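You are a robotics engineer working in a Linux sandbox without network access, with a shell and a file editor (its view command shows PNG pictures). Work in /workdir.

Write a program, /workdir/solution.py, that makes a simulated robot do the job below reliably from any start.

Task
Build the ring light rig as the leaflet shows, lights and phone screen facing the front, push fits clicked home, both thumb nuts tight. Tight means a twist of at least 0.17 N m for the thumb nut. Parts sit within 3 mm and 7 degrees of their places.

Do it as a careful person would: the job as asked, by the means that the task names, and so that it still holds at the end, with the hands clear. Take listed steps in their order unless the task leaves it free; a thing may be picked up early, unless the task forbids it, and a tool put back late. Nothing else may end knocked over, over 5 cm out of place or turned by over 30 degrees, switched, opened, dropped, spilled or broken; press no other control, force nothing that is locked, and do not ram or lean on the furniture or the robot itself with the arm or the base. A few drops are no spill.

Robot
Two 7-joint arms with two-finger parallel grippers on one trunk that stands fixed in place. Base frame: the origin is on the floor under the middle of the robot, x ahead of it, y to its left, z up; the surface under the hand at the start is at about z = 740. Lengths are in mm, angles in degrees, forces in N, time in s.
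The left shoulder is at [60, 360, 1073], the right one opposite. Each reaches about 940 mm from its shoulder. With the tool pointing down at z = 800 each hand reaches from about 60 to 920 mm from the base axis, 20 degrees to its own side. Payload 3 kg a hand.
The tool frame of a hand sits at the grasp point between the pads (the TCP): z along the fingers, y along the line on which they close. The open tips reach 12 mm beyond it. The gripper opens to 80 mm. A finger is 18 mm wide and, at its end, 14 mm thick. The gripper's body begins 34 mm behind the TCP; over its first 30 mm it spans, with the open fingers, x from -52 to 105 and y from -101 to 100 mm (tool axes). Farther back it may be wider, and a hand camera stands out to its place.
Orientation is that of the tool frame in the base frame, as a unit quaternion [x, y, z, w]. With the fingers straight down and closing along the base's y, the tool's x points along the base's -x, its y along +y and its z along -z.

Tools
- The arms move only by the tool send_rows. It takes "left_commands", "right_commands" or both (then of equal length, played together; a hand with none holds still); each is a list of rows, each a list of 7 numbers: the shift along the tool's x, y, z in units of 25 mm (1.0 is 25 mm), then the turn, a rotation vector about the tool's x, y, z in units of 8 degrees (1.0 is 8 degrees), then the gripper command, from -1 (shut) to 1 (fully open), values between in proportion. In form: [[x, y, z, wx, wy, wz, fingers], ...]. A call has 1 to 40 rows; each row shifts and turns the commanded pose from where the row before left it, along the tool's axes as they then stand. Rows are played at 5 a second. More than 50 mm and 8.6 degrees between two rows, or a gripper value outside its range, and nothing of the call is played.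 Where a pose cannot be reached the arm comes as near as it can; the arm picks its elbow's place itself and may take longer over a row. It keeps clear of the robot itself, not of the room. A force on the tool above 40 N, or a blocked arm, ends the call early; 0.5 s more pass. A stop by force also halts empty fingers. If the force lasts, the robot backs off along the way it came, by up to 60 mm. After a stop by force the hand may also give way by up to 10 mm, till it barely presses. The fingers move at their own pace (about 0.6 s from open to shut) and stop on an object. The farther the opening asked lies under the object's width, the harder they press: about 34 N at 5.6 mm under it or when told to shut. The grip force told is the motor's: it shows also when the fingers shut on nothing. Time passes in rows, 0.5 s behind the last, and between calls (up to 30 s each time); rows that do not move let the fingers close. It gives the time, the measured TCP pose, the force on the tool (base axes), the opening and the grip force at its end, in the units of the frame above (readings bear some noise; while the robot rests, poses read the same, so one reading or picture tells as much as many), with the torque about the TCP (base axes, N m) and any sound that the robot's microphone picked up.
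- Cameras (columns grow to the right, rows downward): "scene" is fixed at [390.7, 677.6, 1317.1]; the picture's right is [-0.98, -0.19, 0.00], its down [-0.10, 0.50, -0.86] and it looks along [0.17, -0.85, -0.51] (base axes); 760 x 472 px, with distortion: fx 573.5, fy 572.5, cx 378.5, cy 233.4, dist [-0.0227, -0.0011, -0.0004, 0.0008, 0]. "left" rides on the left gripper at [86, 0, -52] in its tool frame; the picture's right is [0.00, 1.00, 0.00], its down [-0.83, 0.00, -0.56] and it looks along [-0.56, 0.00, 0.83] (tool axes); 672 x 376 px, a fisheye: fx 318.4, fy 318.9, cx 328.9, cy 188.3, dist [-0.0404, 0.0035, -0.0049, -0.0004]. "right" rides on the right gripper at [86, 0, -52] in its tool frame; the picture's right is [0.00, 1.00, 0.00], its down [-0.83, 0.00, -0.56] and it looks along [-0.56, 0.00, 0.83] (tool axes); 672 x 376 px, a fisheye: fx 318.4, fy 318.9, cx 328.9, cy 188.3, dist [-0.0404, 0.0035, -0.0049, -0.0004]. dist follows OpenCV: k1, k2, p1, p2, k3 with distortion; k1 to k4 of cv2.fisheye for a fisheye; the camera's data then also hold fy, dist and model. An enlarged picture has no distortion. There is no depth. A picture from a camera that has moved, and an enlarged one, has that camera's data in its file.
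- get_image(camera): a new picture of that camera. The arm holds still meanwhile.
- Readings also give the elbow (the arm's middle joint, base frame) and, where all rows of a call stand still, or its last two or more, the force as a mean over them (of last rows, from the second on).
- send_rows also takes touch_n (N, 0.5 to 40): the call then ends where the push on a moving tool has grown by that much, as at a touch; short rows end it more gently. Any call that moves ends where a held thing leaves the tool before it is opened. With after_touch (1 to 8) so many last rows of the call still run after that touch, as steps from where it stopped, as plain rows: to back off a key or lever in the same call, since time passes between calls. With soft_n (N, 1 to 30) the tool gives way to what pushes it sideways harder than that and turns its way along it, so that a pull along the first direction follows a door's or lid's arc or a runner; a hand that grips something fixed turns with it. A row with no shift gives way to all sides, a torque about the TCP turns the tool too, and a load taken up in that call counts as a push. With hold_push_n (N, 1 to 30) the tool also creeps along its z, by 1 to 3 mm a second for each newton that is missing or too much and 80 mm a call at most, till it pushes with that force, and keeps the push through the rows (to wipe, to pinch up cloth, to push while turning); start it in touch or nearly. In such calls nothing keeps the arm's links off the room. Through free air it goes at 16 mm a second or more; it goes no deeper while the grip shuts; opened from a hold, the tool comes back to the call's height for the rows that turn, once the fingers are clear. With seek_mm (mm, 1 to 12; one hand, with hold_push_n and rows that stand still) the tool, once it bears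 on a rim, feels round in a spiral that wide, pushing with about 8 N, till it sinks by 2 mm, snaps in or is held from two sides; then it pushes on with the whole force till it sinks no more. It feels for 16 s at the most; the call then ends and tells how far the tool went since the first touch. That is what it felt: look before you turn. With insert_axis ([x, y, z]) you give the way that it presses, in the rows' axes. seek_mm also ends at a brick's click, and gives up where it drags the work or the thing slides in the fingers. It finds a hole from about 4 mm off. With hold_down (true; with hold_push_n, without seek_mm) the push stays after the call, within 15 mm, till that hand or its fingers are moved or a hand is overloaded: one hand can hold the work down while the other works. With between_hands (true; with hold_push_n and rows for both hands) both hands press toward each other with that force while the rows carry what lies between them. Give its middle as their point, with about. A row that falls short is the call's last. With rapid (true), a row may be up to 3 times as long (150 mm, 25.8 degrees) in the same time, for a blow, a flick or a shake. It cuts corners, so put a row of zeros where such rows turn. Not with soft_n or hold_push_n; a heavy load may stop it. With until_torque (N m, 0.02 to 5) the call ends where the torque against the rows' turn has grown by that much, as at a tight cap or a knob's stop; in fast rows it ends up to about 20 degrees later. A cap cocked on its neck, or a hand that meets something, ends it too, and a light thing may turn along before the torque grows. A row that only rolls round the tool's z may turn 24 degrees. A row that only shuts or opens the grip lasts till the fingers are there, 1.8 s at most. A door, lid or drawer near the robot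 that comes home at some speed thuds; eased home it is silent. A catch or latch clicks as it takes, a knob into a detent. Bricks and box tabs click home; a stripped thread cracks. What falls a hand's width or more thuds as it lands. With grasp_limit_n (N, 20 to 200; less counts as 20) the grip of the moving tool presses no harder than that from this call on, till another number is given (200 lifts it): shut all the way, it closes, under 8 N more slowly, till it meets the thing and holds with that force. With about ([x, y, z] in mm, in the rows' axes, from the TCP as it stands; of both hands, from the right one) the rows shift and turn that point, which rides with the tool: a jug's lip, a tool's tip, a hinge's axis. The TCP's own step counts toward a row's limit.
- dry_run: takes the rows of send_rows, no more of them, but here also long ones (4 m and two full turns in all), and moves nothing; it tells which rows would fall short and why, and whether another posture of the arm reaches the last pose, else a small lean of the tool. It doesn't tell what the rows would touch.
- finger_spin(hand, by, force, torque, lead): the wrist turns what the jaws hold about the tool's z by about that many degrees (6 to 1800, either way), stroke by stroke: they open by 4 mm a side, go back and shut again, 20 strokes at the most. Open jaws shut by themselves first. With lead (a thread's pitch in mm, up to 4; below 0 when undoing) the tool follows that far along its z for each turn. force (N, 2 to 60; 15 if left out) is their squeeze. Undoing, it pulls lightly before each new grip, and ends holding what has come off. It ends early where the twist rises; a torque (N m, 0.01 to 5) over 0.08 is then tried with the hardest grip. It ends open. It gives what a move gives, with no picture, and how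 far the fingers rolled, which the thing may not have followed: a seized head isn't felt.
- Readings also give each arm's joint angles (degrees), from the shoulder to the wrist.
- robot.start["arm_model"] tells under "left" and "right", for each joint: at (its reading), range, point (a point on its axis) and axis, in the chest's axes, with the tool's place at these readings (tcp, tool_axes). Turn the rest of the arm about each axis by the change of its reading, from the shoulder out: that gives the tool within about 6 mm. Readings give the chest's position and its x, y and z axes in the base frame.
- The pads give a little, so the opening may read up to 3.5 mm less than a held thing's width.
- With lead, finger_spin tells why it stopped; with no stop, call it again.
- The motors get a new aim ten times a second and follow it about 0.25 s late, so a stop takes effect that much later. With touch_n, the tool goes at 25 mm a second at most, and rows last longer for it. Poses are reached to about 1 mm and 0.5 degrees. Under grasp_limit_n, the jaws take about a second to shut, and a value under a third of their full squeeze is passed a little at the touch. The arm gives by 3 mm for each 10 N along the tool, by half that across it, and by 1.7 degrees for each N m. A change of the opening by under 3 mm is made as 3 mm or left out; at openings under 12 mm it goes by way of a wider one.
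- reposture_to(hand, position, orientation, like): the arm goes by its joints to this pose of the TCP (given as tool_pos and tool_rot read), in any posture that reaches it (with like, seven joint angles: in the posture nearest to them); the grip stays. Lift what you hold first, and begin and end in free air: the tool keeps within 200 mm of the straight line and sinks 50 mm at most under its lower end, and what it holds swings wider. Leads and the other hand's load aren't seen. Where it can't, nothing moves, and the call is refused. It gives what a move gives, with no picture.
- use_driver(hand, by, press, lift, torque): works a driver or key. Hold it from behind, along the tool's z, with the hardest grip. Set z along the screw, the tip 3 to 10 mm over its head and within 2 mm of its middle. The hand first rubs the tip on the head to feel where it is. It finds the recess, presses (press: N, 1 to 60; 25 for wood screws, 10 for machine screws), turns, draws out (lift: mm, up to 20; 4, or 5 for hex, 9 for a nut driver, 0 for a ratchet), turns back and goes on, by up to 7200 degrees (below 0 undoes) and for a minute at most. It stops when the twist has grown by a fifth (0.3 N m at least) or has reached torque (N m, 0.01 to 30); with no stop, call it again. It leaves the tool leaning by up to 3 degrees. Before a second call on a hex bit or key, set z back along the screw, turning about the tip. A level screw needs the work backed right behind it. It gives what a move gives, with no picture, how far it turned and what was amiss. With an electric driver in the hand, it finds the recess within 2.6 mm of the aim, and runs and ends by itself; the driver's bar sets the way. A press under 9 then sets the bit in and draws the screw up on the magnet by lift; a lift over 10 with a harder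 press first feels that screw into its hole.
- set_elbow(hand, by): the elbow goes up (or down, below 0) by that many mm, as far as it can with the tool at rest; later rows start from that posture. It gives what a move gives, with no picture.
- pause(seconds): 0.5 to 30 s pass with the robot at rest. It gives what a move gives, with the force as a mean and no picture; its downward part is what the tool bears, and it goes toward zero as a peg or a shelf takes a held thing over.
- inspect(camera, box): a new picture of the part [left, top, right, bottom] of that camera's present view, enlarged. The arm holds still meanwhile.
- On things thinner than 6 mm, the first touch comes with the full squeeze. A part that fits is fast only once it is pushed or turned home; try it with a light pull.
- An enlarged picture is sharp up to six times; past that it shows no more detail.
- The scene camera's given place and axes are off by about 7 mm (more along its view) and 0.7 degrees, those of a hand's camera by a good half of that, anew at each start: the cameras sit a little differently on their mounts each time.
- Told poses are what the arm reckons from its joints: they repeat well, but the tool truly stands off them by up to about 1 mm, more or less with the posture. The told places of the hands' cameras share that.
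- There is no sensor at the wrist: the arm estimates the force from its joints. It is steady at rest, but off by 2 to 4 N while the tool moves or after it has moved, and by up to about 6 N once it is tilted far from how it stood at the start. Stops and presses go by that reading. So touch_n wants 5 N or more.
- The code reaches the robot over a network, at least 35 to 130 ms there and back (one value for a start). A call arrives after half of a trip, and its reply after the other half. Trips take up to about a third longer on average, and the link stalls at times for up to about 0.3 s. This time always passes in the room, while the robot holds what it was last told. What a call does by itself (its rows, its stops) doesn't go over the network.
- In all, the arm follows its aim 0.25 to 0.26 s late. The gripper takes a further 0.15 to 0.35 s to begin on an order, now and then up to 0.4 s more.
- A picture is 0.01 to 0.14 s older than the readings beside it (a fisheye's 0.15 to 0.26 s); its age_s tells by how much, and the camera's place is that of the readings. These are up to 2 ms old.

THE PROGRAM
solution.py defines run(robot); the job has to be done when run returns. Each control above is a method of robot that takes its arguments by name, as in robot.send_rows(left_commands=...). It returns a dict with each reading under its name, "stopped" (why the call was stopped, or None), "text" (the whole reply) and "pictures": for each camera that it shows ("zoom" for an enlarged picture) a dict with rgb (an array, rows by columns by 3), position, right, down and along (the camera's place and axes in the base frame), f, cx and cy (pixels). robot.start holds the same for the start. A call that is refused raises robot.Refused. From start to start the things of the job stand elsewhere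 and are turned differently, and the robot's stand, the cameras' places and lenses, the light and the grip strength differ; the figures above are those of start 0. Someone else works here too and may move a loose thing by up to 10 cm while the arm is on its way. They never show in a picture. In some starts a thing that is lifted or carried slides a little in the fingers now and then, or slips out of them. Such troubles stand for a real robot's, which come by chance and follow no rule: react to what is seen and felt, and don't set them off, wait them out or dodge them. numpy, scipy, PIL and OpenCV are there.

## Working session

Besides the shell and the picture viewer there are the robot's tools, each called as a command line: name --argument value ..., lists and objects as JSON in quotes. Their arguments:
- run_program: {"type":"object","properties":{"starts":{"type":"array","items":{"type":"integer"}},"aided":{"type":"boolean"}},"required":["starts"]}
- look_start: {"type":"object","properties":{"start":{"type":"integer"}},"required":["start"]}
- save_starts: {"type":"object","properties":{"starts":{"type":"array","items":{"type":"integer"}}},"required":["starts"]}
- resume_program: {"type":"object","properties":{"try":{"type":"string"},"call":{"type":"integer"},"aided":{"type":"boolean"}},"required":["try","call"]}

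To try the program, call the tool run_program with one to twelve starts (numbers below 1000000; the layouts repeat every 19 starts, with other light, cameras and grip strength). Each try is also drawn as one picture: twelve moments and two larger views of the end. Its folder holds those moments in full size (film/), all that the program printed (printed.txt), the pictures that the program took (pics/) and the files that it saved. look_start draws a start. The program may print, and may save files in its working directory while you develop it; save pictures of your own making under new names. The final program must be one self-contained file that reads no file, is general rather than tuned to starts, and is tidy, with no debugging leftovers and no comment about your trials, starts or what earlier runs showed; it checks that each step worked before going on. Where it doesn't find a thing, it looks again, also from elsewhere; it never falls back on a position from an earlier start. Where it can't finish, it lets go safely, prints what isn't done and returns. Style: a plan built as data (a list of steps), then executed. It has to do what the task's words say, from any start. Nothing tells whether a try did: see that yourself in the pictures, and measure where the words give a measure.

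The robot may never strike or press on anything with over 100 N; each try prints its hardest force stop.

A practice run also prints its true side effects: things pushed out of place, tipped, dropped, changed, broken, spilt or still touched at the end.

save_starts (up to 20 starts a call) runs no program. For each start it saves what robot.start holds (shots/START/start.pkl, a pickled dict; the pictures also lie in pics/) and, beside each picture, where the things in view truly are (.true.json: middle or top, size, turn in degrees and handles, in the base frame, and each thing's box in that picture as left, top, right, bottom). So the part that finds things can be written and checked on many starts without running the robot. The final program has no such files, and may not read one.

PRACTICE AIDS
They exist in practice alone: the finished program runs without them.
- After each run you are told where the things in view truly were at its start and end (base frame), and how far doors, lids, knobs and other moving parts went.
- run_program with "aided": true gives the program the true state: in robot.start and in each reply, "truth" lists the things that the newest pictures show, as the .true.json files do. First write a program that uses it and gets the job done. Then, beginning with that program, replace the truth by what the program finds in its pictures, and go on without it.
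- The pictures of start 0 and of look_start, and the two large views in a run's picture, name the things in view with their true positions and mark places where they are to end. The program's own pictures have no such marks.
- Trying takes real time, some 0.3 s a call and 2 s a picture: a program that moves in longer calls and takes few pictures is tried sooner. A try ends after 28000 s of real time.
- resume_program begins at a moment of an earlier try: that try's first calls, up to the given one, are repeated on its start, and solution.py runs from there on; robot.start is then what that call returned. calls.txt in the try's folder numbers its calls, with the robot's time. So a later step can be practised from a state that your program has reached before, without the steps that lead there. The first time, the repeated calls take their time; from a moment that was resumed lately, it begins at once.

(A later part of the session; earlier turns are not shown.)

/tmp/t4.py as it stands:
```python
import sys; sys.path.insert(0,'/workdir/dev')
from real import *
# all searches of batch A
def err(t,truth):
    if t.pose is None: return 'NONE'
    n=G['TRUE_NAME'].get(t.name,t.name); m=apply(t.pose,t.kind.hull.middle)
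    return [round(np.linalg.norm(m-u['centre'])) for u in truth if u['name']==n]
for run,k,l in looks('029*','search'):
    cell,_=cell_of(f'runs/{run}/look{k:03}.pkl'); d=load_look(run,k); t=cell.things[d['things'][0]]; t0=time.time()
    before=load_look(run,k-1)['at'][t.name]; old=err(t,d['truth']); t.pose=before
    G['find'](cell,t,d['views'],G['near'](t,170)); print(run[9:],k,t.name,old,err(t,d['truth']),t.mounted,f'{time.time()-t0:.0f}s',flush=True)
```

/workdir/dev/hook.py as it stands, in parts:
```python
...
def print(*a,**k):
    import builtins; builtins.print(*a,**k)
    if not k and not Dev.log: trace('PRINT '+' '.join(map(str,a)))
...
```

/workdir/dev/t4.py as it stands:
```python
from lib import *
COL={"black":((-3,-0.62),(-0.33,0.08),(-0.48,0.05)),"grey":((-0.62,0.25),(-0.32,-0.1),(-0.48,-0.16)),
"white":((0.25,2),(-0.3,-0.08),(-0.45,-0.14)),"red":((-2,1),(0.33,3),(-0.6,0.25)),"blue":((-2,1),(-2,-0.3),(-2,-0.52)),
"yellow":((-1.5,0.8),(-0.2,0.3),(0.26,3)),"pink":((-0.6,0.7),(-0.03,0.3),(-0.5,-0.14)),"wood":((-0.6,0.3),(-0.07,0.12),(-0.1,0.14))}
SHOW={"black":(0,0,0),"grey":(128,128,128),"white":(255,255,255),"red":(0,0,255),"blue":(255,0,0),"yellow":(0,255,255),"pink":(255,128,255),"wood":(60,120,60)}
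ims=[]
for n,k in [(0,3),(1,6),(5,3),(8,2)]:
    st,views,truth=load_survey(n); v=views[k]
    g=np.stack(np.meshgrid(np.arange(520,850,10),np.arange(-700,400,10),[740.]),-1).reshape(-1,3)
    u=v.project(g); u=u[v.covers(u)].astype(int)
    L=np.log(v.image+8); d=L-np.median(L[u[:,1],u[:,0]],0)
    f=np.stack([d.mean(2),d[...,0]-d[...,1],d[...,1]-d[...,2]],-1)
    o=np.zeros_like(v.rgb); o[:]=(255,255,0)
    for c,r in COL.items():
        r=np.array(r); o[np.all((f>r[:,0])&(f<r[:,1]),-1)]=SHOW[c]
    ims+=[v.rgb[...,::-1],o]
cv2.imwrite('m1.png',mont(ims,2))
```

```bash
cd /workdir && dev/ov.sh 032_start44 150 | tail -50; cat src/20_parts.py
```

```text
[32] route left 0.0 grasp [ 0. 10. 34.] [ 0. -0. -1.] w16
[50] ===== step 2 loose parts 
[50] ===== step 3 column 
[50] route left 0.2 grasp [ 0. 0. 105.] [ 0. 0.3 -1. ] w14
[85] column sits [ 0.1 0.2 0.4 -0.2 0.2 0. ]
[85] ===== step 4 cross bar 
[85] route left 1.1 grasp [-28. 0. 16.] [ 0. 0. -1.] w36
[120] cross bar sits [ 0. 0.2 -0.4 -0.2 0.1 0.3]
[120] ===== step 5 microphone holder 
[120] route right 0.8 grasp [-56. 0. 25.] [ 0. 0. -1.] w30
[160] microphone holder sits [ 0.7 0.2 -0.2 0.2 -0.3 0.4]
[160] ===== step 6 fill light 
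[160] route right 0.0 grasp [50. 0. 36.] [ 0. 0. -1.] w26
[196] fill light sits [ 1.2 0.5 -0. 0.7 0.1 -0.3]
[196] ===== step 7 first thumb nut 
[196] route left 1.0 grasp [ 0. 0. 21.] [ 0. -0. -1.] w25
[236] first thumb nut sits [ 0.3 -0.1 6.2 0.4 -0.2 0. ]
[259] first thumb nut sits [ 0.3 -0.1 5. 0.5 -0.2 -0. ]
[259] ===== step 8 second thumb nut 
[259] route left 1.0 grasp [ 0. 0. 21.] [ 0. -0. -1.] w25
[294] second thumb nut sits [-0.3 0.1 6.1 -0.8 0.1 -0. ]
[365] second thumb nut sits [-0.3 0. 0. -0.8 -0.1 -0. ]
[365] ===== step 9 first thumb nut 
[375] first thumb nut sits [ 0.4 -0.1 5.1 0.4 -0.3 0. ]
[436] first thumb nut sits [ 0.4 -0.1 0.3 0.4 -0.4 0. ]
[436] ===== step 10 microphone 
[436] route right 2.3 grasp [ 0. -5. 55.] [ 0. 0.9 -0.5] w22
[474] microphone sits [-0. -0.3 0.6 0.2 -0.1 -0. ]
[474] ===== step 11 foam windshield 
[474] route right 2.2 grasp [ 0. 0. 22.] [ 0. 1. -0.3] w38
[516] foam windshield sits [ 0.1 0.8 18. 16.1 -0.8 -0. ]
[516] PRINT foam windshield: the foam windshield sits askew
[516] route left 0.1 grasp [ 0. 0. 22.] [ 0. 0.3 -1. ] w38
[525] l send_r 1 -> [651.2 -72.7 953.3] F[-0.8 4.2 2.2] M[-0.13 -0.29 0.03] w34.3/2 STOP row 1 (left hand): the held thing left the tool
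[554] foam windshield sits [ 1.2 1.1 2. 0.2 0.3 -0. ]
[567] foam windshield sits [ 1.2 1.1 0.6 0.9 -0.3 0. ]
[567] ===== step 12 ring light 
[567] route right 4.2 grasp [ 0. -3. 172.] [ 0. 1. -0.] w26
[576] PRINT the fingers shut to 0 mm and did not find the ring light
[584] route right 4.2 grasp [ 0. -3. 172.] [ 0. 1. -0.] w26
[638] ring light sits [ 2.7 3.1 4.6 2.1 -6.3 1.4]
[638] PRINT ring light: the ring light is not on the column
[669] PRINT ring light: not found: ring light phone phone cradle
[717] PRINT ring light: not found: ring light phone cradle
[764] PRINT ring light: not found: ring light phone cradle
[805] PRINT ring light: not found: ring light phone cradle
[852] PRINT ring light: not found: ring light phone cradle
[893] PRINT ring light: not found: ring light phone cradle
[934] PRINT ring light: not found: ring light phone cradle
[936] PRINT Not done: ring light phone cradle phone hands clear
# ---------------------------------------------------------------------------------------------
# The parts. Each has its own frame: z up and the front toward -y, as it sits in the finished rig
# ---------------------------------------------------------------------------------------------

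Pinch = namedtuple("Pinch", "centre across width cost", defaults=[0.0])
Grasps = namedtuple("Grasps", "poses widths costs")


class Kind:
    """What is known of a kind of thing: its shape, into how many equal turns about z it is symmetric,
    where the fingers may pinch it, and a hull to keep clear of."""

    def __init__(self, shape, turns=1, pinches=(), hull=None, rests=None, yaws=range(0, 360, 15),
                 soft=False, light=True):
        self.shape, self.hull, self.pinches, self.yaws = shape, hull or shape, pinches, yaws
        self.symmetry = np.array([turn(Z, 360 * k / turns) for k in range(turns)])
        self.round = turns > 4
        self.weight_at, self.soft, self.light = shape.skin.mean(0), soft, light
        if rests is not None:
            self.rests = rests

    def twin(self, T, near):
        """Of the poses that its symmetry makes the same as T, the one that is turned most like `near`."""
        twins = T @ self.symmetry
        return twins[np.argmax(np.sum(twins[:, :3, :3] * near[:3, :3], (1, 2)))]

    @cached_property
    def rests(self):
        """The poses in which it can lie still on the plane z = 0."""
        hull, found = ConvexHull(self.shape.points), []
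        for plane in hull.equations[np.argsort(-(hull.equations[:, :3] @ self.weight_at + hull.equations[:, 3]))]:
            alike = lambda d: (abs(angle_between(d, Z) - angle_between(plane[:3], Z)) if self.round else
                               min(angle_between(S[:3, :3] @ d, plane[:3]) for S in self.symmetry)) < 12
            down = np.array([0, np.hypot(*plane[:2]), plane[2]]) if self.round else plane[:3]
            T = shift(z=-plane[3]) @ align(down, -Z)
            points, weight = apply(T, self.shape.points), apply(T, self.weight_at)
            foot = ConvexHull(points[points[:, 2] < 0.6, :2]).equations
            inset = -np.max(foot[:, :2] @ weight[:2] + foot[:, 2])
            if inset > (0 if self.round else 0.1 * weight[2]) and not any(alike(d) for d, _ in found):
                found.append((plane[:3], T))
        return [T for _, T in found]

    @cached_property
    def grasps(self):
        """Tool poses in the thing's frame (but for its symmetry) in which the hand is clear of it."""
        found = []
        for pinch in self.pinches:
            across = unit(pinch.across)
            first = unit(np.cross(across, np.cross(Z if abs(across[2]) < 0.99 else X, across)))
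            for lean, side, back in itertools.product(range(0, 360, 15), (1, -1), (0, 3, 6, 9)):
                T = pose(pinch.centre, axes(turn(across, lean)[:3, :3] @ first, side * across)) @ shift(z=-back)
                found.append((T, pinch.width, pinch.cost + 0.1 * back))
        grasps = Grasps(*map(np.array, zip(*found)))
        centres, radii = hand_balls(grasps.poses, np.minimum(grasps.widths + 8, 80))
        return pick_out(grasps, clearance(centres, radii, [(self.hull, np.eye(4))], 2) > 0.5)

    @cached_property
    def outer_points(self):
        """A few hundred points that stand for it when it is carried."""
        corners = np.unique(np.round(self.hull.points / 3), axis=0, return_index=True)[1]
        return np.vstack([self.hull.points[corners], self.hull.skin[::max(1, len(self.hull.skin) // 250)]])


def pick_out(table, rows):
    """These rows of a tuple of equally long arrays."""
    return type(table)(*(column[rows] for column in table))


def square_mark(half, z, facing):
    return level(outline(half, half), z), facing * Z


def round_mark(radius, z, facing, x=0.0):
    return level(circle(radius), z, x), facing * Z


def base():
    slab = Solid([level(outline(90 - inset, 70 - inset, 24.5 - inset, 4), z) for inset, z in
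                  [(1.5, 0), (0, 1.5), (0, 18.5), (1.5, 20)]], "iron", crease=70)
    text = box((-40, 40), (-61, -43), (20, 20.02), "print")
    shape = Shape([slab, peg(8, (20, 42), "steel", y=10), text], step=4)
    return Kind(shape, rests=[np.eye(4)], light=False, pinches=[Pinch((0, 10, 34), X, 16), Pinch((0, 10, 34), Y, 16)])


def column():
    shape = Shape([box((-12, 12), (-12, 12), (0, 90), "steel"), peg(7, (90, 124), "steel")], [square_mark(9, 0, -1)])
    return Kind(shape, turns=4, pinches=[
        Pinch((0, 0, 105), X, 14), Pinch((0, 0, 74), X, 24, 0.2), Pinch((0, 0, 45), X, 24, 0.4)])


def bar():
    solids = [box((-145, 145), (-18, 18), (0, 12), "grey"), box((-14, 14), (-66, -18), (0, 12), "grey"),
              peg(7, (12, 30), "steel", y=-52)]
    solids += [lathe([(2.7, 12), (2.7, 31)], "steel", x=x, n=12) for x in (-70, 70)]
    solids += [box((95 * s, 145 * s), (15 * t, 18 * t), (12, 16), "grey") for s in (-1, 1) for t in (-1, 1)]
    pinches = [Pinch((s * x, 0, 7), Y, 36, cost) for s in (-1, 1) for x, cost in [(28, 0), (48, 0.5), (110, 3)]]
    return Kind(Shape(solids, [square_mark(7.3, 12, 1), square_mark(7.3, 0, -1)], step=3),
                pinches=pinches + [Pinch((0, -33, 7), X, 28, 0.6), Pinch((0, 8, 6), Z, 12, 3)])


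def holder():
    shape = Shape([box((-75, 14), (-14, 14), (0, 6), "red"), lathe([(15.2, 6), (15.2, 32)], "red", x=-56)],
                  [square_mark(3.55, 6, 1), square_mark(3.55, 0, -1), round_mark(11.6, 32, 1, -56)])
    return Kind(shape, pinches=[
        Pinch((-56, 0, 19), Y, 30), Pinch((-56, 0, 20), X, 30, 0.5), Pinch((-18, 0, 4), Y, 28, 2),
        Pinch((-14, 0, 3), Z, 6, 1), Pinch((-56, 0, 16), Z, 32, 1)])


def fill_light():
    solids = [box((-14, 74.5), (-14, 14), (0, 6), "black"), box((35.5, 81.5), (-13, 13), (6, 52), "black", 1.6),
              box((37.5, 79.5), (-13.1, -13), (8.5, 49), "print")]
    return Kind(Shape(solids, [square_mark(3.55, 6, 1), square_mark(3.55, 0, -1)]), pinches=[
        Pinch((50, 0, 36), Y, 26), Pinch((68, 0, 36), Y, 26, 0.4), Pinch((58.5, 0, 32), X, 46, 0.8),
        Pinch((56, 0, 26), Z, 52, 1), Pinch((14, 0, 3), Z, 6, 1.5)])


def thumb_nut():
    shape = Shape([lathe([(7.8, 0), (7.8, 4)], "yellow"), lathe([(13.3, 4), (13.3, 16)], "yellow")],
                  [round_mark(3.3, 16, 1), round_mark(4.1, 0, -1)])
    return Kind(shape, turns=12, pinches=[Pinch((0, 0, 12), X, 25), Pinch((7, 0, 8), Z, 16, 1)])


def microphone():
    shape = Shape([lathe([(9.7, 0), (10.9, 1.2), (10.9, 46)], "black", crease=60),
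                   lathe([(10.9, 46), (10.9, 68), (8.5, 71)], "steel", crease=70)])
    return Kind(shape, turns=12, pinches=[
        Pinch((0, 0, 52), X, 22), Pinch((0, 0, 43), X, 22, 0.1), Pinch((0, 0, 15), X, 22, 0.5),
        Pinch((0, 0, 35.5), Z, 71, 2)])


def foam():
    shape = Shape([lathe([(18.9, 0), (18.9, 26), (18.2, 34), (15, 40), (10.5, 44), (4, 46)], "yellow", crease=70)],
                  [round_mark(13, 0, -1)])
    return Kind(shape, turns=12, soft=True, pinches=[Pinch((0, 0, 22), X, 38), Pinch((0, 0, 14), X, 38, 0.3)])


def ring_light():
    def band(n, layers):
        spokes = circle(1, n)
        pieces = [np.array([a * 53.2, a * 79.3, b * 79.3, b * 53.2]) + (0, 105.7)
                  for a, b in zip(spokes, np.roll(spokes, 1, 0))]
        return [Solid([upright(piece, y) for y in ys], colour) for piece in pieces for ys, colour in layers]

    stem = box((-12, 12), (-12, 12), (0, 32), "black")
    shape = Shape([stem] + band(32, [((-4, 12), "black"), ((-12, -4), "white")]), [square_mark(8.4, 0, -1)], step=4)
    pinches = []
    for spoke in circle(1, 12):
        outward = np.array([spoke[0], 0, spoke[1]])
        centre = 66 * outward + (0, 0, 105.7)
        cost = abs(centre[0]) / 40 + centre[2] / 300
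        pinches += [Pinch(centre, outward, 26, cost), Pinch(centre, Y, 24, cost)]
    return Kind(shape, pinches=pinches, hull=Shape([stem] + band(16, [((-12, 12), "black")]), step=4))


def cradle():
    shape = Shape([box((-14, 14), (-14, 14), (0, 20), "blue"), box((-39.5, 39.5), (-9, 9), (20, 54), "blue")],
                  [square_mark(8.4, 0, -1), (level(outline(36.5, 6), 54), Z)])
    return Kind(shape, turns=2, pinches=[
        Pinch((0, -3, 7), X, 28), Pinch((0, 3, 7), X, 28), Pinch((0, 0, 10), Y, 28, 0.3), Pinch((0, 0, 40), Y, 18),
        Pinch((27, 0, 40), Y, 18, 0.8), Pinch((27, 0, 37), Z, 34, 1)])


def phone():
    solids = [box((-35, 35), (-4.5, 4.5), (0, 142), "pink", 2), box((-32, 32), (-4.6, -4.5), (3.5, 138), "black")]
    kind = Kind(Shape(solids, [(upright(circle(3, 12) + (0, 133), -4.7), -Y)], step=3), pinches=[
        Pinch((0, 0, 128), Y, 9), Pinch((0, 0, 120), X, 70, 0.5), Pinch((0, 0, 85), X, 70, 0.5),
        Pinch((0, 0, 14), Y, 9, 1), Pinch((22, 0, 85), Y, 9, 1), Pinch((-22, 0, 85), Y, 9, 1)])
    kind.rests = [shift(z=12), shift(z=4.5) @ turn(X, -90), shift(z=4.5) @ turn(X, 90)]
    return kind


def phone_rest():
    solids = [box((-50, 50), (-30, 30), (0, 12), "wood"), box((-44, 44), (-13, 13), (12, 30), "wood")]
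    return Kind(Shape(solids, step=3), rests=[np.eye(4)])


def leaflet():
    prism = lambda side, colour: Solid([[(x, y, z) for y, z in side] for x in (-210, 210)], colour)
    sheet, stand = [(-96, 0), (-95, 0), (57, 265), (56, 265)], [(-95, 0), (96, 0), (57, 265)]
    return Kind(Shape([prism(sheet, "paper")], step=8), rests=[np.eye(4)], yaws=range(-135, -44, 15),
                hull=Shape([prism(sheet, "paper"), prism(stand, "paper")], step=20))
```

```bash
cd /workdir && awk '/step 12/{p=1} p' runs/032_start44/trace.txt | sed -E "s/ +/ /g; s/, / /g" | head -110 | cut -c1-230
```

```text
[567 t1290] ===== step 12 ring light (cpu 348)
[567 t1290] route right 4.2 grasp [ 0. -3. 172.] [ 0. 1. -0.] w26
[568 t1296] r repost -> [646.4 -499.6 850.0] F[-2.3 -1.2 -0.3] M[0.15 -0.2 0.04] w50.4/0 dq1
[569 t1297] r repost -> [646.9 -499.9 825.2] F[-0.4 -0.5 -0.5] M[0.05 -0.04 0.07] w50.4/0 dq1
[570 t1298] r send_r 1 -> [646.8 -499.9 824.8] F[-0.6 -0.7 -0.3] M[0.11 -0.07 0.07] w42.4/0
[572 t1299] #48 locate: ring light [ 567.2 -500.9 752. ] vs truth [ 0.2 -0.9 0. ] (z [740.0 764.0] yaw -90.0 tilt 90)
[573 t1303] r send_r 4 {'touch_n': 8.0} -> [646.0 -500.6 754.8] F[-0.3 -0.4 1.3] M[-0.03 -0.03 0.07] w42.4/0
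[574 t1305] r send_r 1 -> [646.1 -500.7 755.0] F[0.0 -1.7 0.5] M[0.21 -0.04 -0.04] w0.0/21
[575 t1306] r send_r 1 -> [646.0 -500.7 755.0] F[-0.2 -1.7 0.7] M[0.2 -0.05 -0.05] w42.6/0
[576 t1307] r send_r 3 -> [646.3 -500.8 824.6] F[-1.0 -1.1 0.4] M[-0.01 -0.15 0.08] w42.6/0
[576 t1307] PRINT the fingers shut to 0 mm and did not find the ring light
[578 t1308] #49 locate: ring light NONE
[579 t1308] #50 search: ring light [ 642.9 -480.4 752. ] vs truth [4.9 9.6 0. ] (z [740.0 764.0] yaw -90.0 tilt 90)
[581 t1314] r repost -> [643.0 -504.1 838.1] F[-1.6 -1.4 1.3] M[0.17 -0.18 0.0] w42.6/0 dq1
[582 t1316] r repost -> [645.8 -494.7 858.3] F[-1.8 -1.6 0.6] M[0.14 -0.19 -0.03] w42.6/0 dq1
[584 t1317] #51 closer: ring light [ 659.4 -480.1 752. ] vs truth [21.4 9.9 0. ] (z [740.0 764.0] yaw -90.0 tilt 90)
[584 t1317] route right 4.2 grasp [ 0. -3. 172.] [ 0. 1. -0.] w26
[585 t1322] r repost -> [624.2 -526.9 837.5] F[-2.3 -1.6 -0.5] M[0.22 -0.34 -0.03] w42.6/0 dq2
[586 t1326] r repost -> [609.7 -541.6 825.0] F[0.5 -0.4 -0.9] M[0.12 0.0 -0.03] w42.6/0 dq2
[587 t1326] r send_r 1 -> [609.6 -541.6 824.9] F[0.8 -0.6 -0.8] M[0.13 0.04 -0.03] w42.6/0
[589 t1328] #52 locate: ring light [ 660. -480.6 752. ] vs truth [22. 9.4 0. ] (z [740.0 764.0] yaw -90.0 tilt 90)
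[590 t1331] r send_r 4 {'touch_n': 8.0} -> [608.0 -539.9 755.0] F[-1.7 -0.7 -0.5] M[0.14 -0.15 0.12] w42.6/0
[591 t1333] r send_r 1 -> [608.1 -540.4 755.1] F[-1.7 -0.3 -0.1] M[0.04 -0.16 0.01] w26.0/36
[592 t1335] r send_r 5 -> [608.1 -540.2 795.1] F[-0.9 -1.4 -1.7] M[-0.02 0.08 -0.07] w26.0/36
[593 t1337] l repost -> [600.7 273.9 1132.0] F[-1.4 2.0 1.7] M[-0.19 -0.16 -0.02] w59.6/0 dq8
[594 t1339] l repost -> [380.4 467.3 1119.5] F[-1.1 2.1 1.9] M[-0.02 -0.22 -0.11] w59.6/0 dq1
[595 t1342] r repost -> [607.8 -540.1 1084.9] F[-1.0 -1.5 -1.2] M[0.1 -0.19 0.01] w26.0/36 dq0
[596 t1344] r repost -> [588.7 -401.0 1048.1] F[1.1 -1.8 0.5] M[0.12 0.1 0.0] w26.0/36 dq13
[597 t1346] r repost -> [581.1 -172.0 1086.2] F[0.0 0.0 1.2] M[-0.07 0.42 0.29] w26.0/36 dq26
[598 t1350] l repost -> [577.3 47.3 957.5] F[-3.7 1.7 0.6] M[-0.19 -0.18 0.26] w59.6/0 dq2
[603 t1351] #53 fit [0.64 0.49] [0.66 0.62]: ring light [ 582.4 -174.2 1006.9] vs truth [ 4.4 9.8 -22.1] (z [909.0 1149.0] yaw 58.0 tilt 132); column [ 584.4 -174.8 822.6] vs truth [-0.6 -0.8 0.6] (z [760.0 884.0] yaw -31.0 tilt 0
[603 t1351] facing [ 0.63 -0.22]
[603 t1351] ring light off [ 0.3 -2. 51.8 -0. -0.2 -0.2]
[604 t1356] r send_r 3 {'touch_n': 8.0} -> [582.4 -173.1 1062.0] F[0.3 2.4 1.2] M[0.07 0.51 -0.03] w26.0/36
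[609 t1358] #54 fit [0.64 0.49] [0.65 0.59]: ring light [ 584.4 -175. 983.5] vs truth [ 5.4 10. -21.5] (z [886.0 1125.0] yaw 59.0 tilt 132); column [ 584.3 -174.8 822.6] vs truth [-0.7 -0.8 0.6] (z [760.0 884.0] yaw -31.0 tilt 0)
[609 t1358] facing [ 0.6 -0.13]
[609 t1358] ring light off [-3.5 0.2 28.4 -0. 2. 0.3]
[610 t1362] r send_r 1 {'touch_n': 8.0} -> [583.1 -171.3 1058.3] F[0.6 1.4 3.5] M[0.16 0.67 0.1] w26.0/36
[615 t1364] #55 fit [0.64 0.49] [0.66 0.6 ]: ring light [ 584.2 -174.8 979.3] vs truth [ 5.2 9.2 -22.7] (z [881.0 1122.0] yaw 59.0 tilt 133); column [ 584.3 -174.5 822.8] vs truth [-0.7 -0.5 0.8] (z [760.0 884.0] yaw -31.0 tilt 0)
[615 t1364] facing [ 0.63 -0.22]
[615 t1364] ring light off [-3.1 0.4 24. 0.1 1.8 -0.1]
[616 t1369] r send_r 1 {'touch_n': 8.0} -> [584.9 -169.3 1059.0] F[0.6 2.0 2.9] M[0.04 0.65 0.09] w26.0/36
[618 t1371] r send_r 1 {'touch_n': 8.0} -> [584.4 -170.2 1058.4] F[1.3 1.6 3.5] M[0.03 0.63 0.07] w26.0/36
[623 t1372] #56 fit [0.64 0.49] [0.66 0.59]: ring light [ 584.2 -175. 979.6] vs truth [ 5.2 9. -22.4] (z [882.0 1123.0] yaw 59.0 tilt 135); column [ 584.4 -174.7 822.6] vs truth [-0.6 -0.7 0.6] (z [760.0 884.0] yaw -31.0 tilt 0)
[623 t1372] facing [ 0.64 -0.22]
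[623 t1372] ring light off [-3.1 0.6 24.5 0.2 1.9 0.4]
[624 t1377] r send_r 1 {'touch_n': 8.0} -> [585.0 -167.4 1057.6] F[0.0 0.5 2.6] M[-0.06 0.47 0.26] w26.0/36
[626 t1379] r send_r 1 {'touch_n': 8.0} -> [586.2 -168.0 1058.5] F[1.0 1.2 3.1] M[-0.05 0.48 0.09] w26.0/36
[628 t1386] r send_r 27 {'touch_n': 8.0} -> [586.5 -168.8 1028.4] F[0.7 0.2 3.5] M[-0.06 0.5 0.01] w26.0/36 STOP row 24 (right hand): touch
[628 t1386] lowered [ 1.3 1.9 -5.1 0.2 -0.3 -0.3]
[629 t1388] r send_r 25 {'touch_n': 16} -> [586.7 -168.3 1028.4] F[-0.2 -0.1 3.3] M[-0.14 0.55 0.19] w26.0/36 STOP row 8 (right hand): touch
[629 t1388] lowered [ 0.9 2. -5.1 0.3 -0.3 -0.2]
[630 t1390] r send_r 32 {'touch_n': 23} -> [586.9 -168.9 1028.3] F[0.4 2.1 2.0] M[-0.13 0.4 0.04] w26.0/36 STOP row 11 (right hand): touch
[630 t1390] lowered [ 0.3 2.2 -5.2 0.2 0. -0.2]
[631 t1394] r send_r 39 {'touch_n': 31} -> [586.4 -167.5 1028.0] F[0.4 2.4 4.7] M[0.0 0.58 -0.03] w26.0/36 STOP row 13 (right hand): touch
[631 t1394] pushed [-0.8 2.3 -5.5 0.6 0.1 -0.2]
[632 t1395] r send_r 1 -> [586.3 -168.6 1027.4] F[0.2 1.9 2.4] M[-0.05 0.55 0.02] w38.2/0
[633 t1396] r send_r 5 -> [534.6 -137.4 1026.7] F[1.2 0.8 0.3] M[-0.12 0.45 0.08] w38.4/1
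[638 t1398] #57 fit [0.1 0.42] [0.1 0.62]: ring light [ 583.3 -175.1 960.6] vs truth [ 58.3 -19.1 -0.4] (z [860.0 1062.0] yaw 65.0 tilt 106); column [ 584.1 -174.4 822.2] vs truth [-0.9 -0.4 0.2] (z [760.0 884.0] yaw -31.0 tilt 0)
[638 t1398] #58 fit [0.1 0.43] [0.1 0.62]: ring light [ 587.6 -168.5 958.5] vs truth [ 62.6 -12.5 -2.5] (z [860.0 1062.0] yaw 65.0 tilt 106); column [ 584.2 -174.5 822. ] vs truth [-0.8 -0.5 0. ] (z [760.0 884.0] yaw -31.0 tilt 0)
[638 t1398] ring light sits [ 2.7 3.1 4.6 2.1 -6.3 1.4]
[638 t1398] PRINT ring light: the ring light is not on the column
[639 t1423] r repost -> [571.9 -561.1 1103.7] F[-0.3 0.7 -1.7] M[-0.18 0.14 -0.1] w38.1/0 dq2
[642 t1428] l repost -> [571.7 206.0 1104.9] F[-1.3 2.5 0.8] M[-0.13 -0.3 -0.13] w59.6/0 dq1
[645 t1432] l repost -> [488.3 162.6 1119.8] F[-0.9 3.9 1.0] M[-0.24 -0.38 -0.04] w59.6/0 dq1
[646 t1435] l repost -> [385.1 141.9 1137.9] F[-1.0 2.7 1.1] M[-0.22 -0.27 0.01] w59.6/0 dq1
[649 t1439] r repost -> [576.4 -203.9 1099.6] F[0.3 -0.4 -0.2] M[-0.02 0.03 0.08] w38.1/0 dq1
[652 t1445] r repost -> [389.5 -392.6 1144.6] F[0.1 0.0 -0.6] M[0.02 0.03 -0.09] w38.2/0 dq0
[654 t1446] #59 survey table [ 305. -800.] mounts [array([-0.5 0.2 -1.  0.1 0.3 0. ]) array([ 1.3 1.3 0.5 0.2 -0.  0.2])]
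[654 t1446] base [-0.5 -0.3 -0. ] ; leaflet [-1.1 -0.1 -0.5] ; ring ligh NONE; cross bar [-0.6 -0.2 -0.5] ; phone NONE; microphon [-0.7 1.9 -0. ] ; phone cra NONE; fill ligh [-0.2 0.4 -0. ] ; microphon [-0.8 1.9 -0.5] ; foam wind 
[655 t1472] l repost -> [566.6 -12.1 1120.1] F[-1.4 4.5 0.4] M[-0.25 -0.37 0.05] w59.6/0 dq5
[658 t1476] r repost -> [568.3 -587.8 1074.7] F[-1.2 -0.9 -2.4] M[0.1 -0.12 -0.11] w38.2/0 dq2
[661 t1479] l repost -> [566.3 381.7 1072.2] F[-1.1 3.1 1.9] M[-0.22 -0.22 -0.06] w59.6/0 dq4
[664 t1508] r repost -> [641.9 -409.1 900.5] F[-2.7 -2.2 -1.8] M[0.17 -0.17 -0.16] w38.2/0 dq1
[667 t1513] r repost -> [564.0 -446.1 933.0] F[-0.9 -0.1 -1.5] M[-0.01 -0.02 -0.12] w38.4/0 dq1
[669 t1514] #60 closer: phone NONE
[669 t1514] #61 survey table [ 305. -800.] mounts [array([-0.5 0.2 -1.  0.1 0.3 0. ]) array([ 1.3 1.3 0.5 0.2 -0.  0.2])]
[669 t1514] base [-0.5 -0.3 -0. ] ; leaflet [-1.1 -0.1 -0.5] ; ring ligh NONE; cross bar [-0.6 -0.2 -0.5] ; phone NONE; microphon [-0.7 1.9 -0. ] ; phone cra NONE; fill ligh [-0.2 0.4 -0. ] ; microphon [-0.8 1.9 -0.5] ; foam wind 
[669 t1514] PRINT ring light: not found: ring light phone phone cradle
[670 t1535] l repost -> [380.6 467.9 1120.3] F[-2.5 1.5 1.4] M[-0.08 -0.44 -0.03] w59.6/0 dq0
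[671 t1540] r repost -> [380.5 -468.2 1119.6] F[-1.5 -1.1 1.0] M[0.01 -0.12 0.1] w38.1/0 dq1
[672 t1543] r repost -> [478.1 -512.2 1146.8] F[-0.6 0.0 0.7] M[-0.03 -0.13 0.0] w38.1/0 dq1
[673 t1546] r repost -> [572.5 -560.5 1103.7] F[0.0 -0.3 0.2] M[0.06 0.18 0.03] w38.1/0 dq1
[676 t1550] l repost -> [506.5 356.3 1111.0] F[-1.7 3.3 2.1] M[-0.17 -0.45 -0.11] w59.6/0 dq1
[677 t1553] l repost -> [572.4 205.4 1105.2] F[-1.7 4.4 1.0] M[-0.17 -0.4 -0.18] w59.6/0 dq2
[680 t1557] l repost -> [488.8 163.2 1119.3] F[-2.1 4.0 1.9] M[-0.32 -0.41 -0.02] w59.6/0 dq0
[681 t1560] l repost -> [384.9 142.2 1137.5] F[-2.0 1.9 0.1] M[-0.01 -0.31 0.09] w59.6/0 dq1
[684 t1564] r repost -> [576.3 -204.1 1100.1] F[0.3 -0.6 -0.3] M[0.07 0.13 0.07] w38.1/0 dq1
[687 t1570] r repost -> [389.7 -393.0 1145.1] F[0.5 -0.3 1.3] M[-0.01 0.13 0.0] w38.1/0 dq0
[690 t1582] r repost -> [392.5 -491.1 854.2] F[-1.9 -1.3 0.7] M[0.04 -0.15 -0.02] w38.1/0 dq2
[693 t1587] r repost -> [392.9 -508.3 848.0] F[-2.4 0.4 -0.6] M[0.06 -0.2 -0.1] w38.1/0 dq8
[695 t1588] #62 closer: ring light NONE
[696 t1605] r repost -> [657.1 -393.1 899.4] F[-3.9 -2.2 0.7] M[0.14 -0.24 -0.36] w38.1/0 dq0
[699 t1610] r repost -> [651.6 -380.0 914.9] F[-2.4 -1.3 0.6] M[0.15 -0.13 -0.02] w38.1/0 dq1
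[700 t1612] r repost -> [659.0 -363.8 951.9] F[-1.1 -1.9 0.3] M[0.1 0.06 0.04] w38.1/0 dq1
[702 t1614] #63 closer: phone [ 592.3 -350.4 823. ] vs truth [-1.7 1.6 0. ] (z [752.0 894.0] yaw -94.0 tilt 0)
[702 t1614] #64 survey table [ 305. -800.] mounts [array([-0.5 0.2 -1.  0.1 0.3 0. ]) array([ 1.3 1.3 0.5 0.2 -0.  0.2])]
[702 t1614] base [-0.5 -0.3 -0. ] ; leaflet [-1.1 -0.1 -0.5] ; ring ligh NONE; cross bar [-0.6 -0.2 -0.5] ; phone [-1.7 1.6 0. ] ; microphon [-0.7 1.9 -0. ] ; phone cra NONE; fill ligh [-0.2 0.4 -0. ] ; microphon [-0.8 1.9 -0.5] ;
[703 t1625] l repost -> [566.3 -11.9 1119.2] F[-2.4 2.8 1.1] M[-0.1 -0.39 0.04] w59.6/0 dq2
[706 t1629] r repost -> [568.6 -588.2 1074.5] F[-2.2 -0.1 -1.1] M[-0.08 -0.11 0.06] w38.1/0 dq3
[709 t1633] l repost -> [565.5 380.4 1072.4] F[-2.1 2.8 1.1] M[-0.08 -0.4 0.09] w59.6/0 dq8
[712 t1645] r repost -> [407.7 -505.5 845.4] F[-2.5 -2.8 0.2] M[0.25 -0.12 -0.3] w38.1/0 dq0
[715 t1649] r repost -> [342.6 -536.0 828.9] F[-0.4 1.8 0.0] M[-0.05 0.03 -0.15] w38.1/0 dq2
[717 t1650] #65 closer: ring light NONE
[717 t1650] #66 survey table [ 305. -800.] mounts [array([-0.5 0.2 -1.  0.1 0.3 0. ]) array([ 1.3 1.3 0.5 0.2 -0.  0.2])]
[717 t1650] base [-0.5 -0.3 -0. ] ; leaflet [-1.1 -0.1 -0.5] ; ring ligh NONE; cross bar [-0.6 -0.2 -0.5] ; phone [-0.7 0.2 0. ] ; microphon [-0.7 1.9 -0. ] ; phone cra NONE; fill ligh [-0.2 0.4 -0. ] ; microphon [-0.8 1.9 -0.5] ;
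[717 t1650] PRINT ring light: not found: ring light phone cradle
[718 t1671] l repost -> [379.9 467.2 1120.3] F[-1.3 2.6 1.8] M[-0.24 -0.35 0.09] w59.6/0 dq1
[719 t1674] r repost -> [380.9 -468.4 1120.4] F[-1.8 -1.7 -0.3] M[0.22 -0.16 -0.03] w38.1/0 dq0
[720 t1677] r repost -> [477.9 -512.8 1148.4] F[-0.6 -1.3 1.0] M[0.16 0.16 -0.03] w38.1/0 dq1
```

```bash
cd /workdir && cat src/35_finding.py; ls runs/032_start44 | head -100 | tr '\n' ' '
```

```text
# ---------------------------------------------------------------------------------------------
# Finding things by their colours
# ---------------------------------------------------------------------------------------------

# Ranges of brightness, red over green and green over blue, as logarithms of their ratio to the table's.
HUES = {
    "wood": ((-0.62, 0.35), (-0.08, 0.12), (-0.11, 0.15)),
    "black": ((-9, -0.62), (-0.33, 0.08), (-0.48, 0.05)),
    "grey": ((-0.62, 0.25), (-0.32, -0.08), (-0.48, -0.14)),
    "white": ((0.25, 9), (-0.32, -0.08), (-0.48, -0.14)),
    "red": ((-9, 9), (0.33, 9), (-0.6, 0.25)),
    "blue": ((-9, 9), (-9, -0.3), (-9, -0.52)),
    "yellow": ((-9, 9), (-0.25, 0.3), (0.26, 9)),
    "pink": ((-0.6, 9), (-0.03, 0.3), (-0.5, -0.14)),
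}
LABELS = ["hidden", "other", *HUES]

# How much a pixel of each hue speaks for a surface of some colour. Hues that are not named speak against it.
EVIDENCE = {
    "black": {"black": 1, "grey": 0.1},
    "iron": {"black": 1, "grey": 0.1},
    "grey": {"grey": 1, "black": 0.2, "white": 0},
    "steel": {"grey": 1, "white": 1, "wood": 0, "black": -0.3, "other": 0.2},
    "white": {"white": 1, "grey": 0.2},
    "paper": {"white": 1, "grey": 0.2, "black": 0, "other": 0},
    "print": {"white": 2, "grey": 1.5, "black": 0.3, "other": 0.5, "wood": 0},
    "red": {"red": 1, "pink": 0.3},
    "blue": {"blue": 1, "grey": 0, "black": 0},
    "yellow": {"yellow": 1, "other": 0},
    "pink": {"pink": 1, "other": 0, "red": 0, "white": 0},
    "wood": {"wood": 0, "other": 0},
}
VOTES = {colour: np.array([{"hidden": 0, "other": -0.3, **votes}.get(label, -1) for label in LABELS])
         for colour, votes in EVIDENCE.items()}

TABLE_SIZE = np.array([705, 1300])


def silhouette(view, shapes, colours=EVIDENCE):
    """The pixels that the placed shapes' solids of these colours take up."""
    mask = np.zeros(view.image.shape[:2], np.uint8)
    for solid, T in [(solid, T) for shape, T in shapes for solid in shape.solids if solid.colour in colours]:
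        corners = apply(inverse(view.camera) @ T, solid.points)
        points = np.vstack([corners, (corners + np.roll(corners, 1, 0)) / 2])
        points = points[points[:, 2] > 5]
        if len(points):
            cv2.fillConvexPoly(mask, cv2.convexHull(view.pixels(points).round().astype(np.int32)), 1)
    return mask


def table_colour(view):
    """The logarithm of the colour that most of the table has in a picture from above."""
    spots = np.mgrid[520:900:10, -700:300:10, TABLE:TABLE + 1].reshape(3, -1).T
    spots = spots[view.covers(view.project(spots)) & in_sight(spots, view.eye, view.balls, [])]
    logs = np.log(view.lookup(view.image, view.project(spots)) + 8)
    warmth = logs[:, 0] - logs[:, 2]
    return np.median(logs[np.abs(warmth - np.percentile(warmth, 70, method="nearest")) < 0.12], 0)


def hue_map(view):
    """Each pixel's index into LABELS; the robot counts as hidden."""
    logs = np.log(view.image + 8) - view.wood
    features = np.dstack([logs.mean(2), logs[..., 0] - logs[..., 1], logs[..., 1] - logs[..., 2]])
    labels = np.ones(features.shape[:2], np.uint8)
    for index, ranges in enumerate(map(np.array, HUES.values()), 2):
        labels[np.all((features > ranges[:, 0]) & (features < ranges[:, 1]), 2)] = index
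    coarse = np.mgrid[2:view.size[1]:4, 2:view.size[0]:4][::-1].transpose(1, 2, 0)
    clear = in_sight(view.on_level(coarse, TABLE).reshape(-1, 3), view.eye, view.balls, []).reshape(coarse.shape[:2])
    return labels * cv2.resize(np.uint8(clear & view.covers(coarse, 0)), view.size, interpolation=cv2.INTER_NEAREST)


def find_table(views):
    """The table's near right and far left corner: where, seen from above, bright wood ends."""
    grid = np.mgrid[250:1350:5, -1100:800:5, TABLE:TABLE + 1][..., 0].transpose(1, 2, 0)
    total, count = 0, 1e-3
    for view in views:
        pixels = view.project(grid)
        label = view.lookup(view.hues, pixels) * view.covers(pixels)
        bright = np.clip(np.mean(np.log(view.lookup(view.image, pixels) + 8) - view.wood, -1), -0.5, 0.2) + 0.6
        total, count = total + bright * (label == LABELS.index("wood")), count + (label > 0)

    def first_edge(profile, length):
        rise = np.convolve(profile, [1, 1, 0, -1, -1], "valid")
        return 2 + np.argmax(rise[:-length] - rise[length:])

    top, (deep, wide) = total / count, TABLE_SIZE // 5
    column = first_edge(top[60:120].mean(0), wide)
    corner = grid[first_edge(np.percentile(top[:, column:column + wide], 60, axis=1), deep), column, :2]
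    return np.array([corner, corner + TABLE_SIZE])


def inside(area, points, margin=0.0):
    return np.all((points[..., :2] > area[0] + margin) & (points[..., :2] < area[1] - margin), -1)


def lying(kind, T, spread=10.0):
    """The guess that a thing lies on a level surface near this pose."""
    tilt = min(10 / kind.shape.radius, 0.5)
    return Guess(kind.shape, T, pose(apply(T, kind.shape.middle)), np.array([spread, spread, 0.1, tilt, tilt, spread]))


def levelled(T, before, about=(0, 0, 0)):
    """The pose `before`, shifted over the table and turned about the vertical to be most like T."""
    R, (x, y, _), pivot = T[:3, :3] @ before[:3, :3].T, apply(T, about), apply(before, about)
    yaw = np.degrees(np.arctan2(R[1, 0] - R[0, 1], R[0, 0] + R[1, 1]))
    return shift(x, y, pivot[2]) @ turn(Z, yaw) @ pose(-pivot) @ before


class Search:
    """Looks for one kind of thing in some views. It leaves out dull hues beyond the table and what the known shapes
    cover; of solids whose colour is a backdrop for the thing, only their own hues."""

    def __init__(self, kind, views, known, table, dull=("grey",), backdrop=()):
        self.kind, self.shape, self.views, self.known, self.maps = kind, kind.shape, views, known, []
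        self.ballot = np.array([VOTES[colour] for colour in self.shape.skin_colour])
        for view in views:
            covered = lambda colours: cv2.dilate(silhouette(view, known, colours), np.ones((5, 5))) > 0
            labels = view.hues * ~covered(set(EVIDENCE) - set(backdrop))
            for colour in backdrop:
                labels[covered([colour]) & (VOTES[colour][labels] > 0.15)] = 0
            doubtful = np.nonzero(np.isin(labels, [LABELS.index(hue) for hue in dull]))
            labels[doubtful] *= inside(table, view.on_level(np.column_stack(doubtful[::-1]), TABLE), 5)
            self.maps.append(labels)

    def votes(self, poses, samples):
        """For each pose the pixels' votes for the thing standing there, and how many pixels it should show."""
        if len(poses) * samples > 100000:
            return np.hstack([self.votes(half, samples) for half in np.array_split(poses, 2)])
        shape = self.shape
        some = np.unique(np.linspace(0, len(shape.skin) - 1, samples).astype(int))
        points, normals = apply(poses, shape.skin[some]), shape.skin_normal[some] @ poses[:, :3, :3].transpose(0, 2, 1)
        total = np.zeros((2, len(poses)))
        for view, labels in zip(self.views, self.maps):
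            way = view.eye - points
            facing = np.einsum("ijk,ijk->ij", way, normals)
            row, sample = np.nonzero(facing > 0)
            pixels = view.project(points[row, sample])
            label = view.lookup(labels, pixels) * view.covers(pixels, 0)
            far = np.linalg.norm(way[row, sample], axis=1)
            area = facing[row, sample] / far / np.maximum(far, 150) ** 2 * (label > 0)
            vote = area * self.ballot[some[sample], label]
            total += np.bincount(row, vote, len(poses)), np.bincount(row, area, len(poses))
        return total * (320 * shape.spacing) ** 2 * len(shape.skin) / len(some)

    def facing(self, T):
        """The pose, or its half turn about z if that differs and the colours clearly speak for it."""
        both = np.array([T, T @ turn(Z, 180)])
        votes, shown = self.votes(both, 3000)
        trace(f"facing {(votes / (shown[0] + 1e-9)).round(2)}")  # dev
        return both[int(len(self.kind.symmetry) == 1 and votes[1] - votes[0] > 0.4 * shown.max())]

    def overflow(self, T):
        """How many pixels of the thing's colours lie just outside its outline, weighed as its votes are."""
        total, own = 0.0, self.ballot.max(0) >= 1
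        for view, labels in zip(self.views, self.maps):
            far = np.linalg.norm(apply(T, self.shape.middle) - view.eye)
            away = cv2.distanceTransform(1 - silhouette(view, [(self.shape, T)]), cv2.DIST_L2, 3) * far / view.focal[0]
            total += np.sum(own[labels[(away > 4) & (away < 15)]]) * (320 / view.focal[0] * min(far / 150, 1)) ** 2
        return total

    def patches(self, colour, height):
        """Where the patches of a colour would lie if they were at this height."""
        found = []
        for view, labels in zip(self.views, self.maps):
            mask = cv2.morphologyEx((VOTES[colour][labels] >= 1).astype(np.uint8), cv2.MORPH_OPEN, np.ones((3, 3)))
            _, _, stats, middles = cv2.connectedComponentsWithStats(mask)
            found += list(view.on_level(middles[1:][stats[1:, cv2.CC_STAT_AREA] > 12], height))
        found = np.reshape(found, (-1, 3))
        return found[np.unique(np.round(found / 15), axis=0, return_index=True)[1]]

    def leading(self, poses, count):
        """The indices of the poses with the most votes, leaving out those that are much like a better one."""
        kept, corners = [], np.array(list(itertools.product(*zip(self.shape.low, self.shape.high))))
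        alike = max(4, 0.12 * np.median(self.shape.high - self.shape.low))
        for k in np.argsort(-self.votes(poses, 400)[0]):
            twins = apply(poses[k] @ self.kind.symmetry, corners)[:, None]
            if not kept or np.linalg.norm(twins - apply(poses[kept], corners), axis=3).max(2).min() > alike:
                kept.append(k)
                if len(kept) == count:
                    break
        return kept

    def climb(self, poses, frames, moves):
        """Improves each pose's votes by ever smaller moves, which are twists in its frame."""
        sizes = np.geomspace(4 + self.shape.radius / 8, 1, 4)
        steps = np.array([[np.eye(4)] + [from_twist(sign * size * np.array(move)) for move in moves for sign in (1, -1)]
                          for size in sizes])
        local, frames, stage = inverse(frames) @ poses, frames.copy(), np.zeros(len(poses), int)
        for _ in range(20):
            busy = np.flatnonzero(stage < len(sizes))
            if len(busy):
                tried = frames[busy, None] @ steps[stage[busy]]
                votes = self.votes((tried @ local[busy, None]).reshape(-1, 4, 4), 500)[0]
                best = votes.reshape(len(busy), -1).argmax(1)
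                frames[busy] = tried[np.arange(len(busy)), best]
                stage[busy] += best == 0
        return frames @ local

    def best(self, poses, spread, shake=(0.7, 0.1), least=0.22):
        """Of these resting poses, once fitted, the one that both colours and edges bear out best; or None."""
        found, most = None, 0.0
        for start in poses:
            (T,), (support,), _ = fit([lying(self.kind, start, spread)], self.views, self.known, shake=shake)
            T = levelled(T, start, self.shape.middle)
            (votes,), (shown,) = self.votes(T[None], 3000)
            merit = (votes - 0.5 * self.overflow(T)) * support ** 2
            if DEBUG: print('   ', apply(T, self.shape.middle), T[2,:3], f'{np.degrees(np.arctan2(T[1,0],T[0,0])):.0f} {votes:.0f} {votes/(shown+1e-9):.2f} {support:.2f} {merit:.0f}')  # dev
            if votes > 0.1 * shown and support > least and merit > most:
                found, most = T, merit
        return found

    def candidates(self, area, floor=TABLE):
        """The likeliest poses of the thing as it lies within the area, on a surface at this height."""
        shape, poses, pivots = self.shape, [], []
        for rest, colour in itertools.product(self.kind.rests, np.unique(shape.skin_colour)):
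            seen = np.maximum(shape.skin_normal @ rest[2, :3] + 0.2, 0)
            if seen[shape.skin_colour == colour].sum() > 0.2 * seen.sum():
                middle = np.average(apply(rest, shape.skin), 0, seen * (shape.skin_colour == colour))
                period = 360 / len(self.kind.symmetry) if abs(rest[2, 2]) > 0.99 else 360
                turned = [turn(Z, yaw) @ shift(*-middle) @ rest for yaw in self.kind.yaws if yaw < period]
                spots = self.patches(colour, floor + middle[2])
                for spot, T in itertools.product(spots[inside(area, spots)], turned):
                    poses.append(pose(spot) @ T)
                    pivots.append(pose(spot))
        if not poses:
            return []
        poses, pivots = np.array(poses), np.array(pivots)
        kept = self.leading(poses, 36)
        poses = self.climb(poses[kept], pivots[kept], np.eye(6)[[0, 1, 5]] * [[1], [1], [min(80 / shape.radius, 2)]])
        poses = poses[inside(area, apply(poses, shape.middle))]
        return list(poses[self.leading(poses, 7)]) if len(poses) else []


calls.txt film film.png look001.jpg look001.pkl look002.jpg look002.pkl look003.jpg look003.pkl look004.jpg look004.pkl look005.jpg look005.pkl look006.jpg look006.pkl look007.jpg look007.pkl look008.jpg look008.pkl look009.jpg look009.pkl look010.jpg look010.pkl look011.jpg look011.pkl look012.jpg look012.pkl look013.jpg look013.pkl look014.jpg look014.pkl look015.jpg look015.pkl look016.jpg look016.pkl look017.jpg look017.pkl look018.jpg look018.pkl look019.jpg look019.pkl look020.jpg look020.pkl look021.jpg look021.pkl look022.jpg look022.pkl look023.jpg look023.pkl look024.jpg look024.pkl look025.jpg look025.pkl look026.jpg look026.pkl look027.jpg look027.pkl look028.jpg look028.pkl look029.jpg look029.pkl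 look030.jpg look030.pkl look031.jpg look031.pkl look032.jpg look032.pkl look033.jpg look033.pkl look034.jpg look034.pkl look035.jpg look035.pkl look036.jpg look036.pkl look037.jpg look037.pkl look038.jpg look038.pkl look039.jpg look039.pkl look040.jpg look040.pkl look041.jpg look041.pkl look042.jpg look042.pkl look043.jpg look043.pkl look044.jpg look044.pkl look045.jpg look045.pkl look046.jpg look046.pkl look047.jpg look047.pkl look048.jpg look048.pkl look049.jpg 
```

```bash
cd /workdir/runs/032_start44 && python3 -c "
from PIL import Image
ims=[Image.open(f'look0{k}.jpg') for k in (49,50,51,52)]
print([i.size for i in ims])
W=max(i.size[0] for i in ims); H=sum(i.size[1] for i in ims)
o=Image.new('RGB',(W,H)); y=0
for i in ims: o.paste(i,(0,y)); y+=i.size[1]
o.thumbnail((1400,1600)); o.save('/tmp/v.png')"; cat /workdir/dev/real.py; cat /tmp/t8.py
```

```text
[(672, 672), (1344, 672), (1344, 376), (672, 672)]
"""the mock's cell with the real perception"""
from mock import *
for _f in ('30_views','65_looking'): exec(compile(open(f'/workdir/src/{_f}.py').read(),_f,'exec'),G)
G['trace']=lambda t:0
def looks(pattern,word):
    import re
    for tr in sorted(glob.glob(f'/workdir/runs/{pattern}/trace.txt')):
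        for l in open(tr):
            m=re.search(r'#(\d+) '+word,l)
            if m: yield tr.split('/')[-2],int(m.group(1)),l
import sys; sys.path.insert(0,'/workdir/dev')
from real import *
exec(open('/tmp/t4.py').read().split('# all searches of batch A')[1].split('for run')[0])
G['DEBUG']=True
run,k='029_start20',46
cell,_=cell_of(f'runs/{run}/look{k:03}.pkl'); d=load_look(run,k); t=cell.things[d['things'][0]]
print([u for u in d['truth'] if u['name']==t.name][0])
t.pose=load_look(run,k-1)['at'][t.name]
G['find'](cell,t,d['views'],G['near'](t,170)); print(err(t,d['truth']))
```

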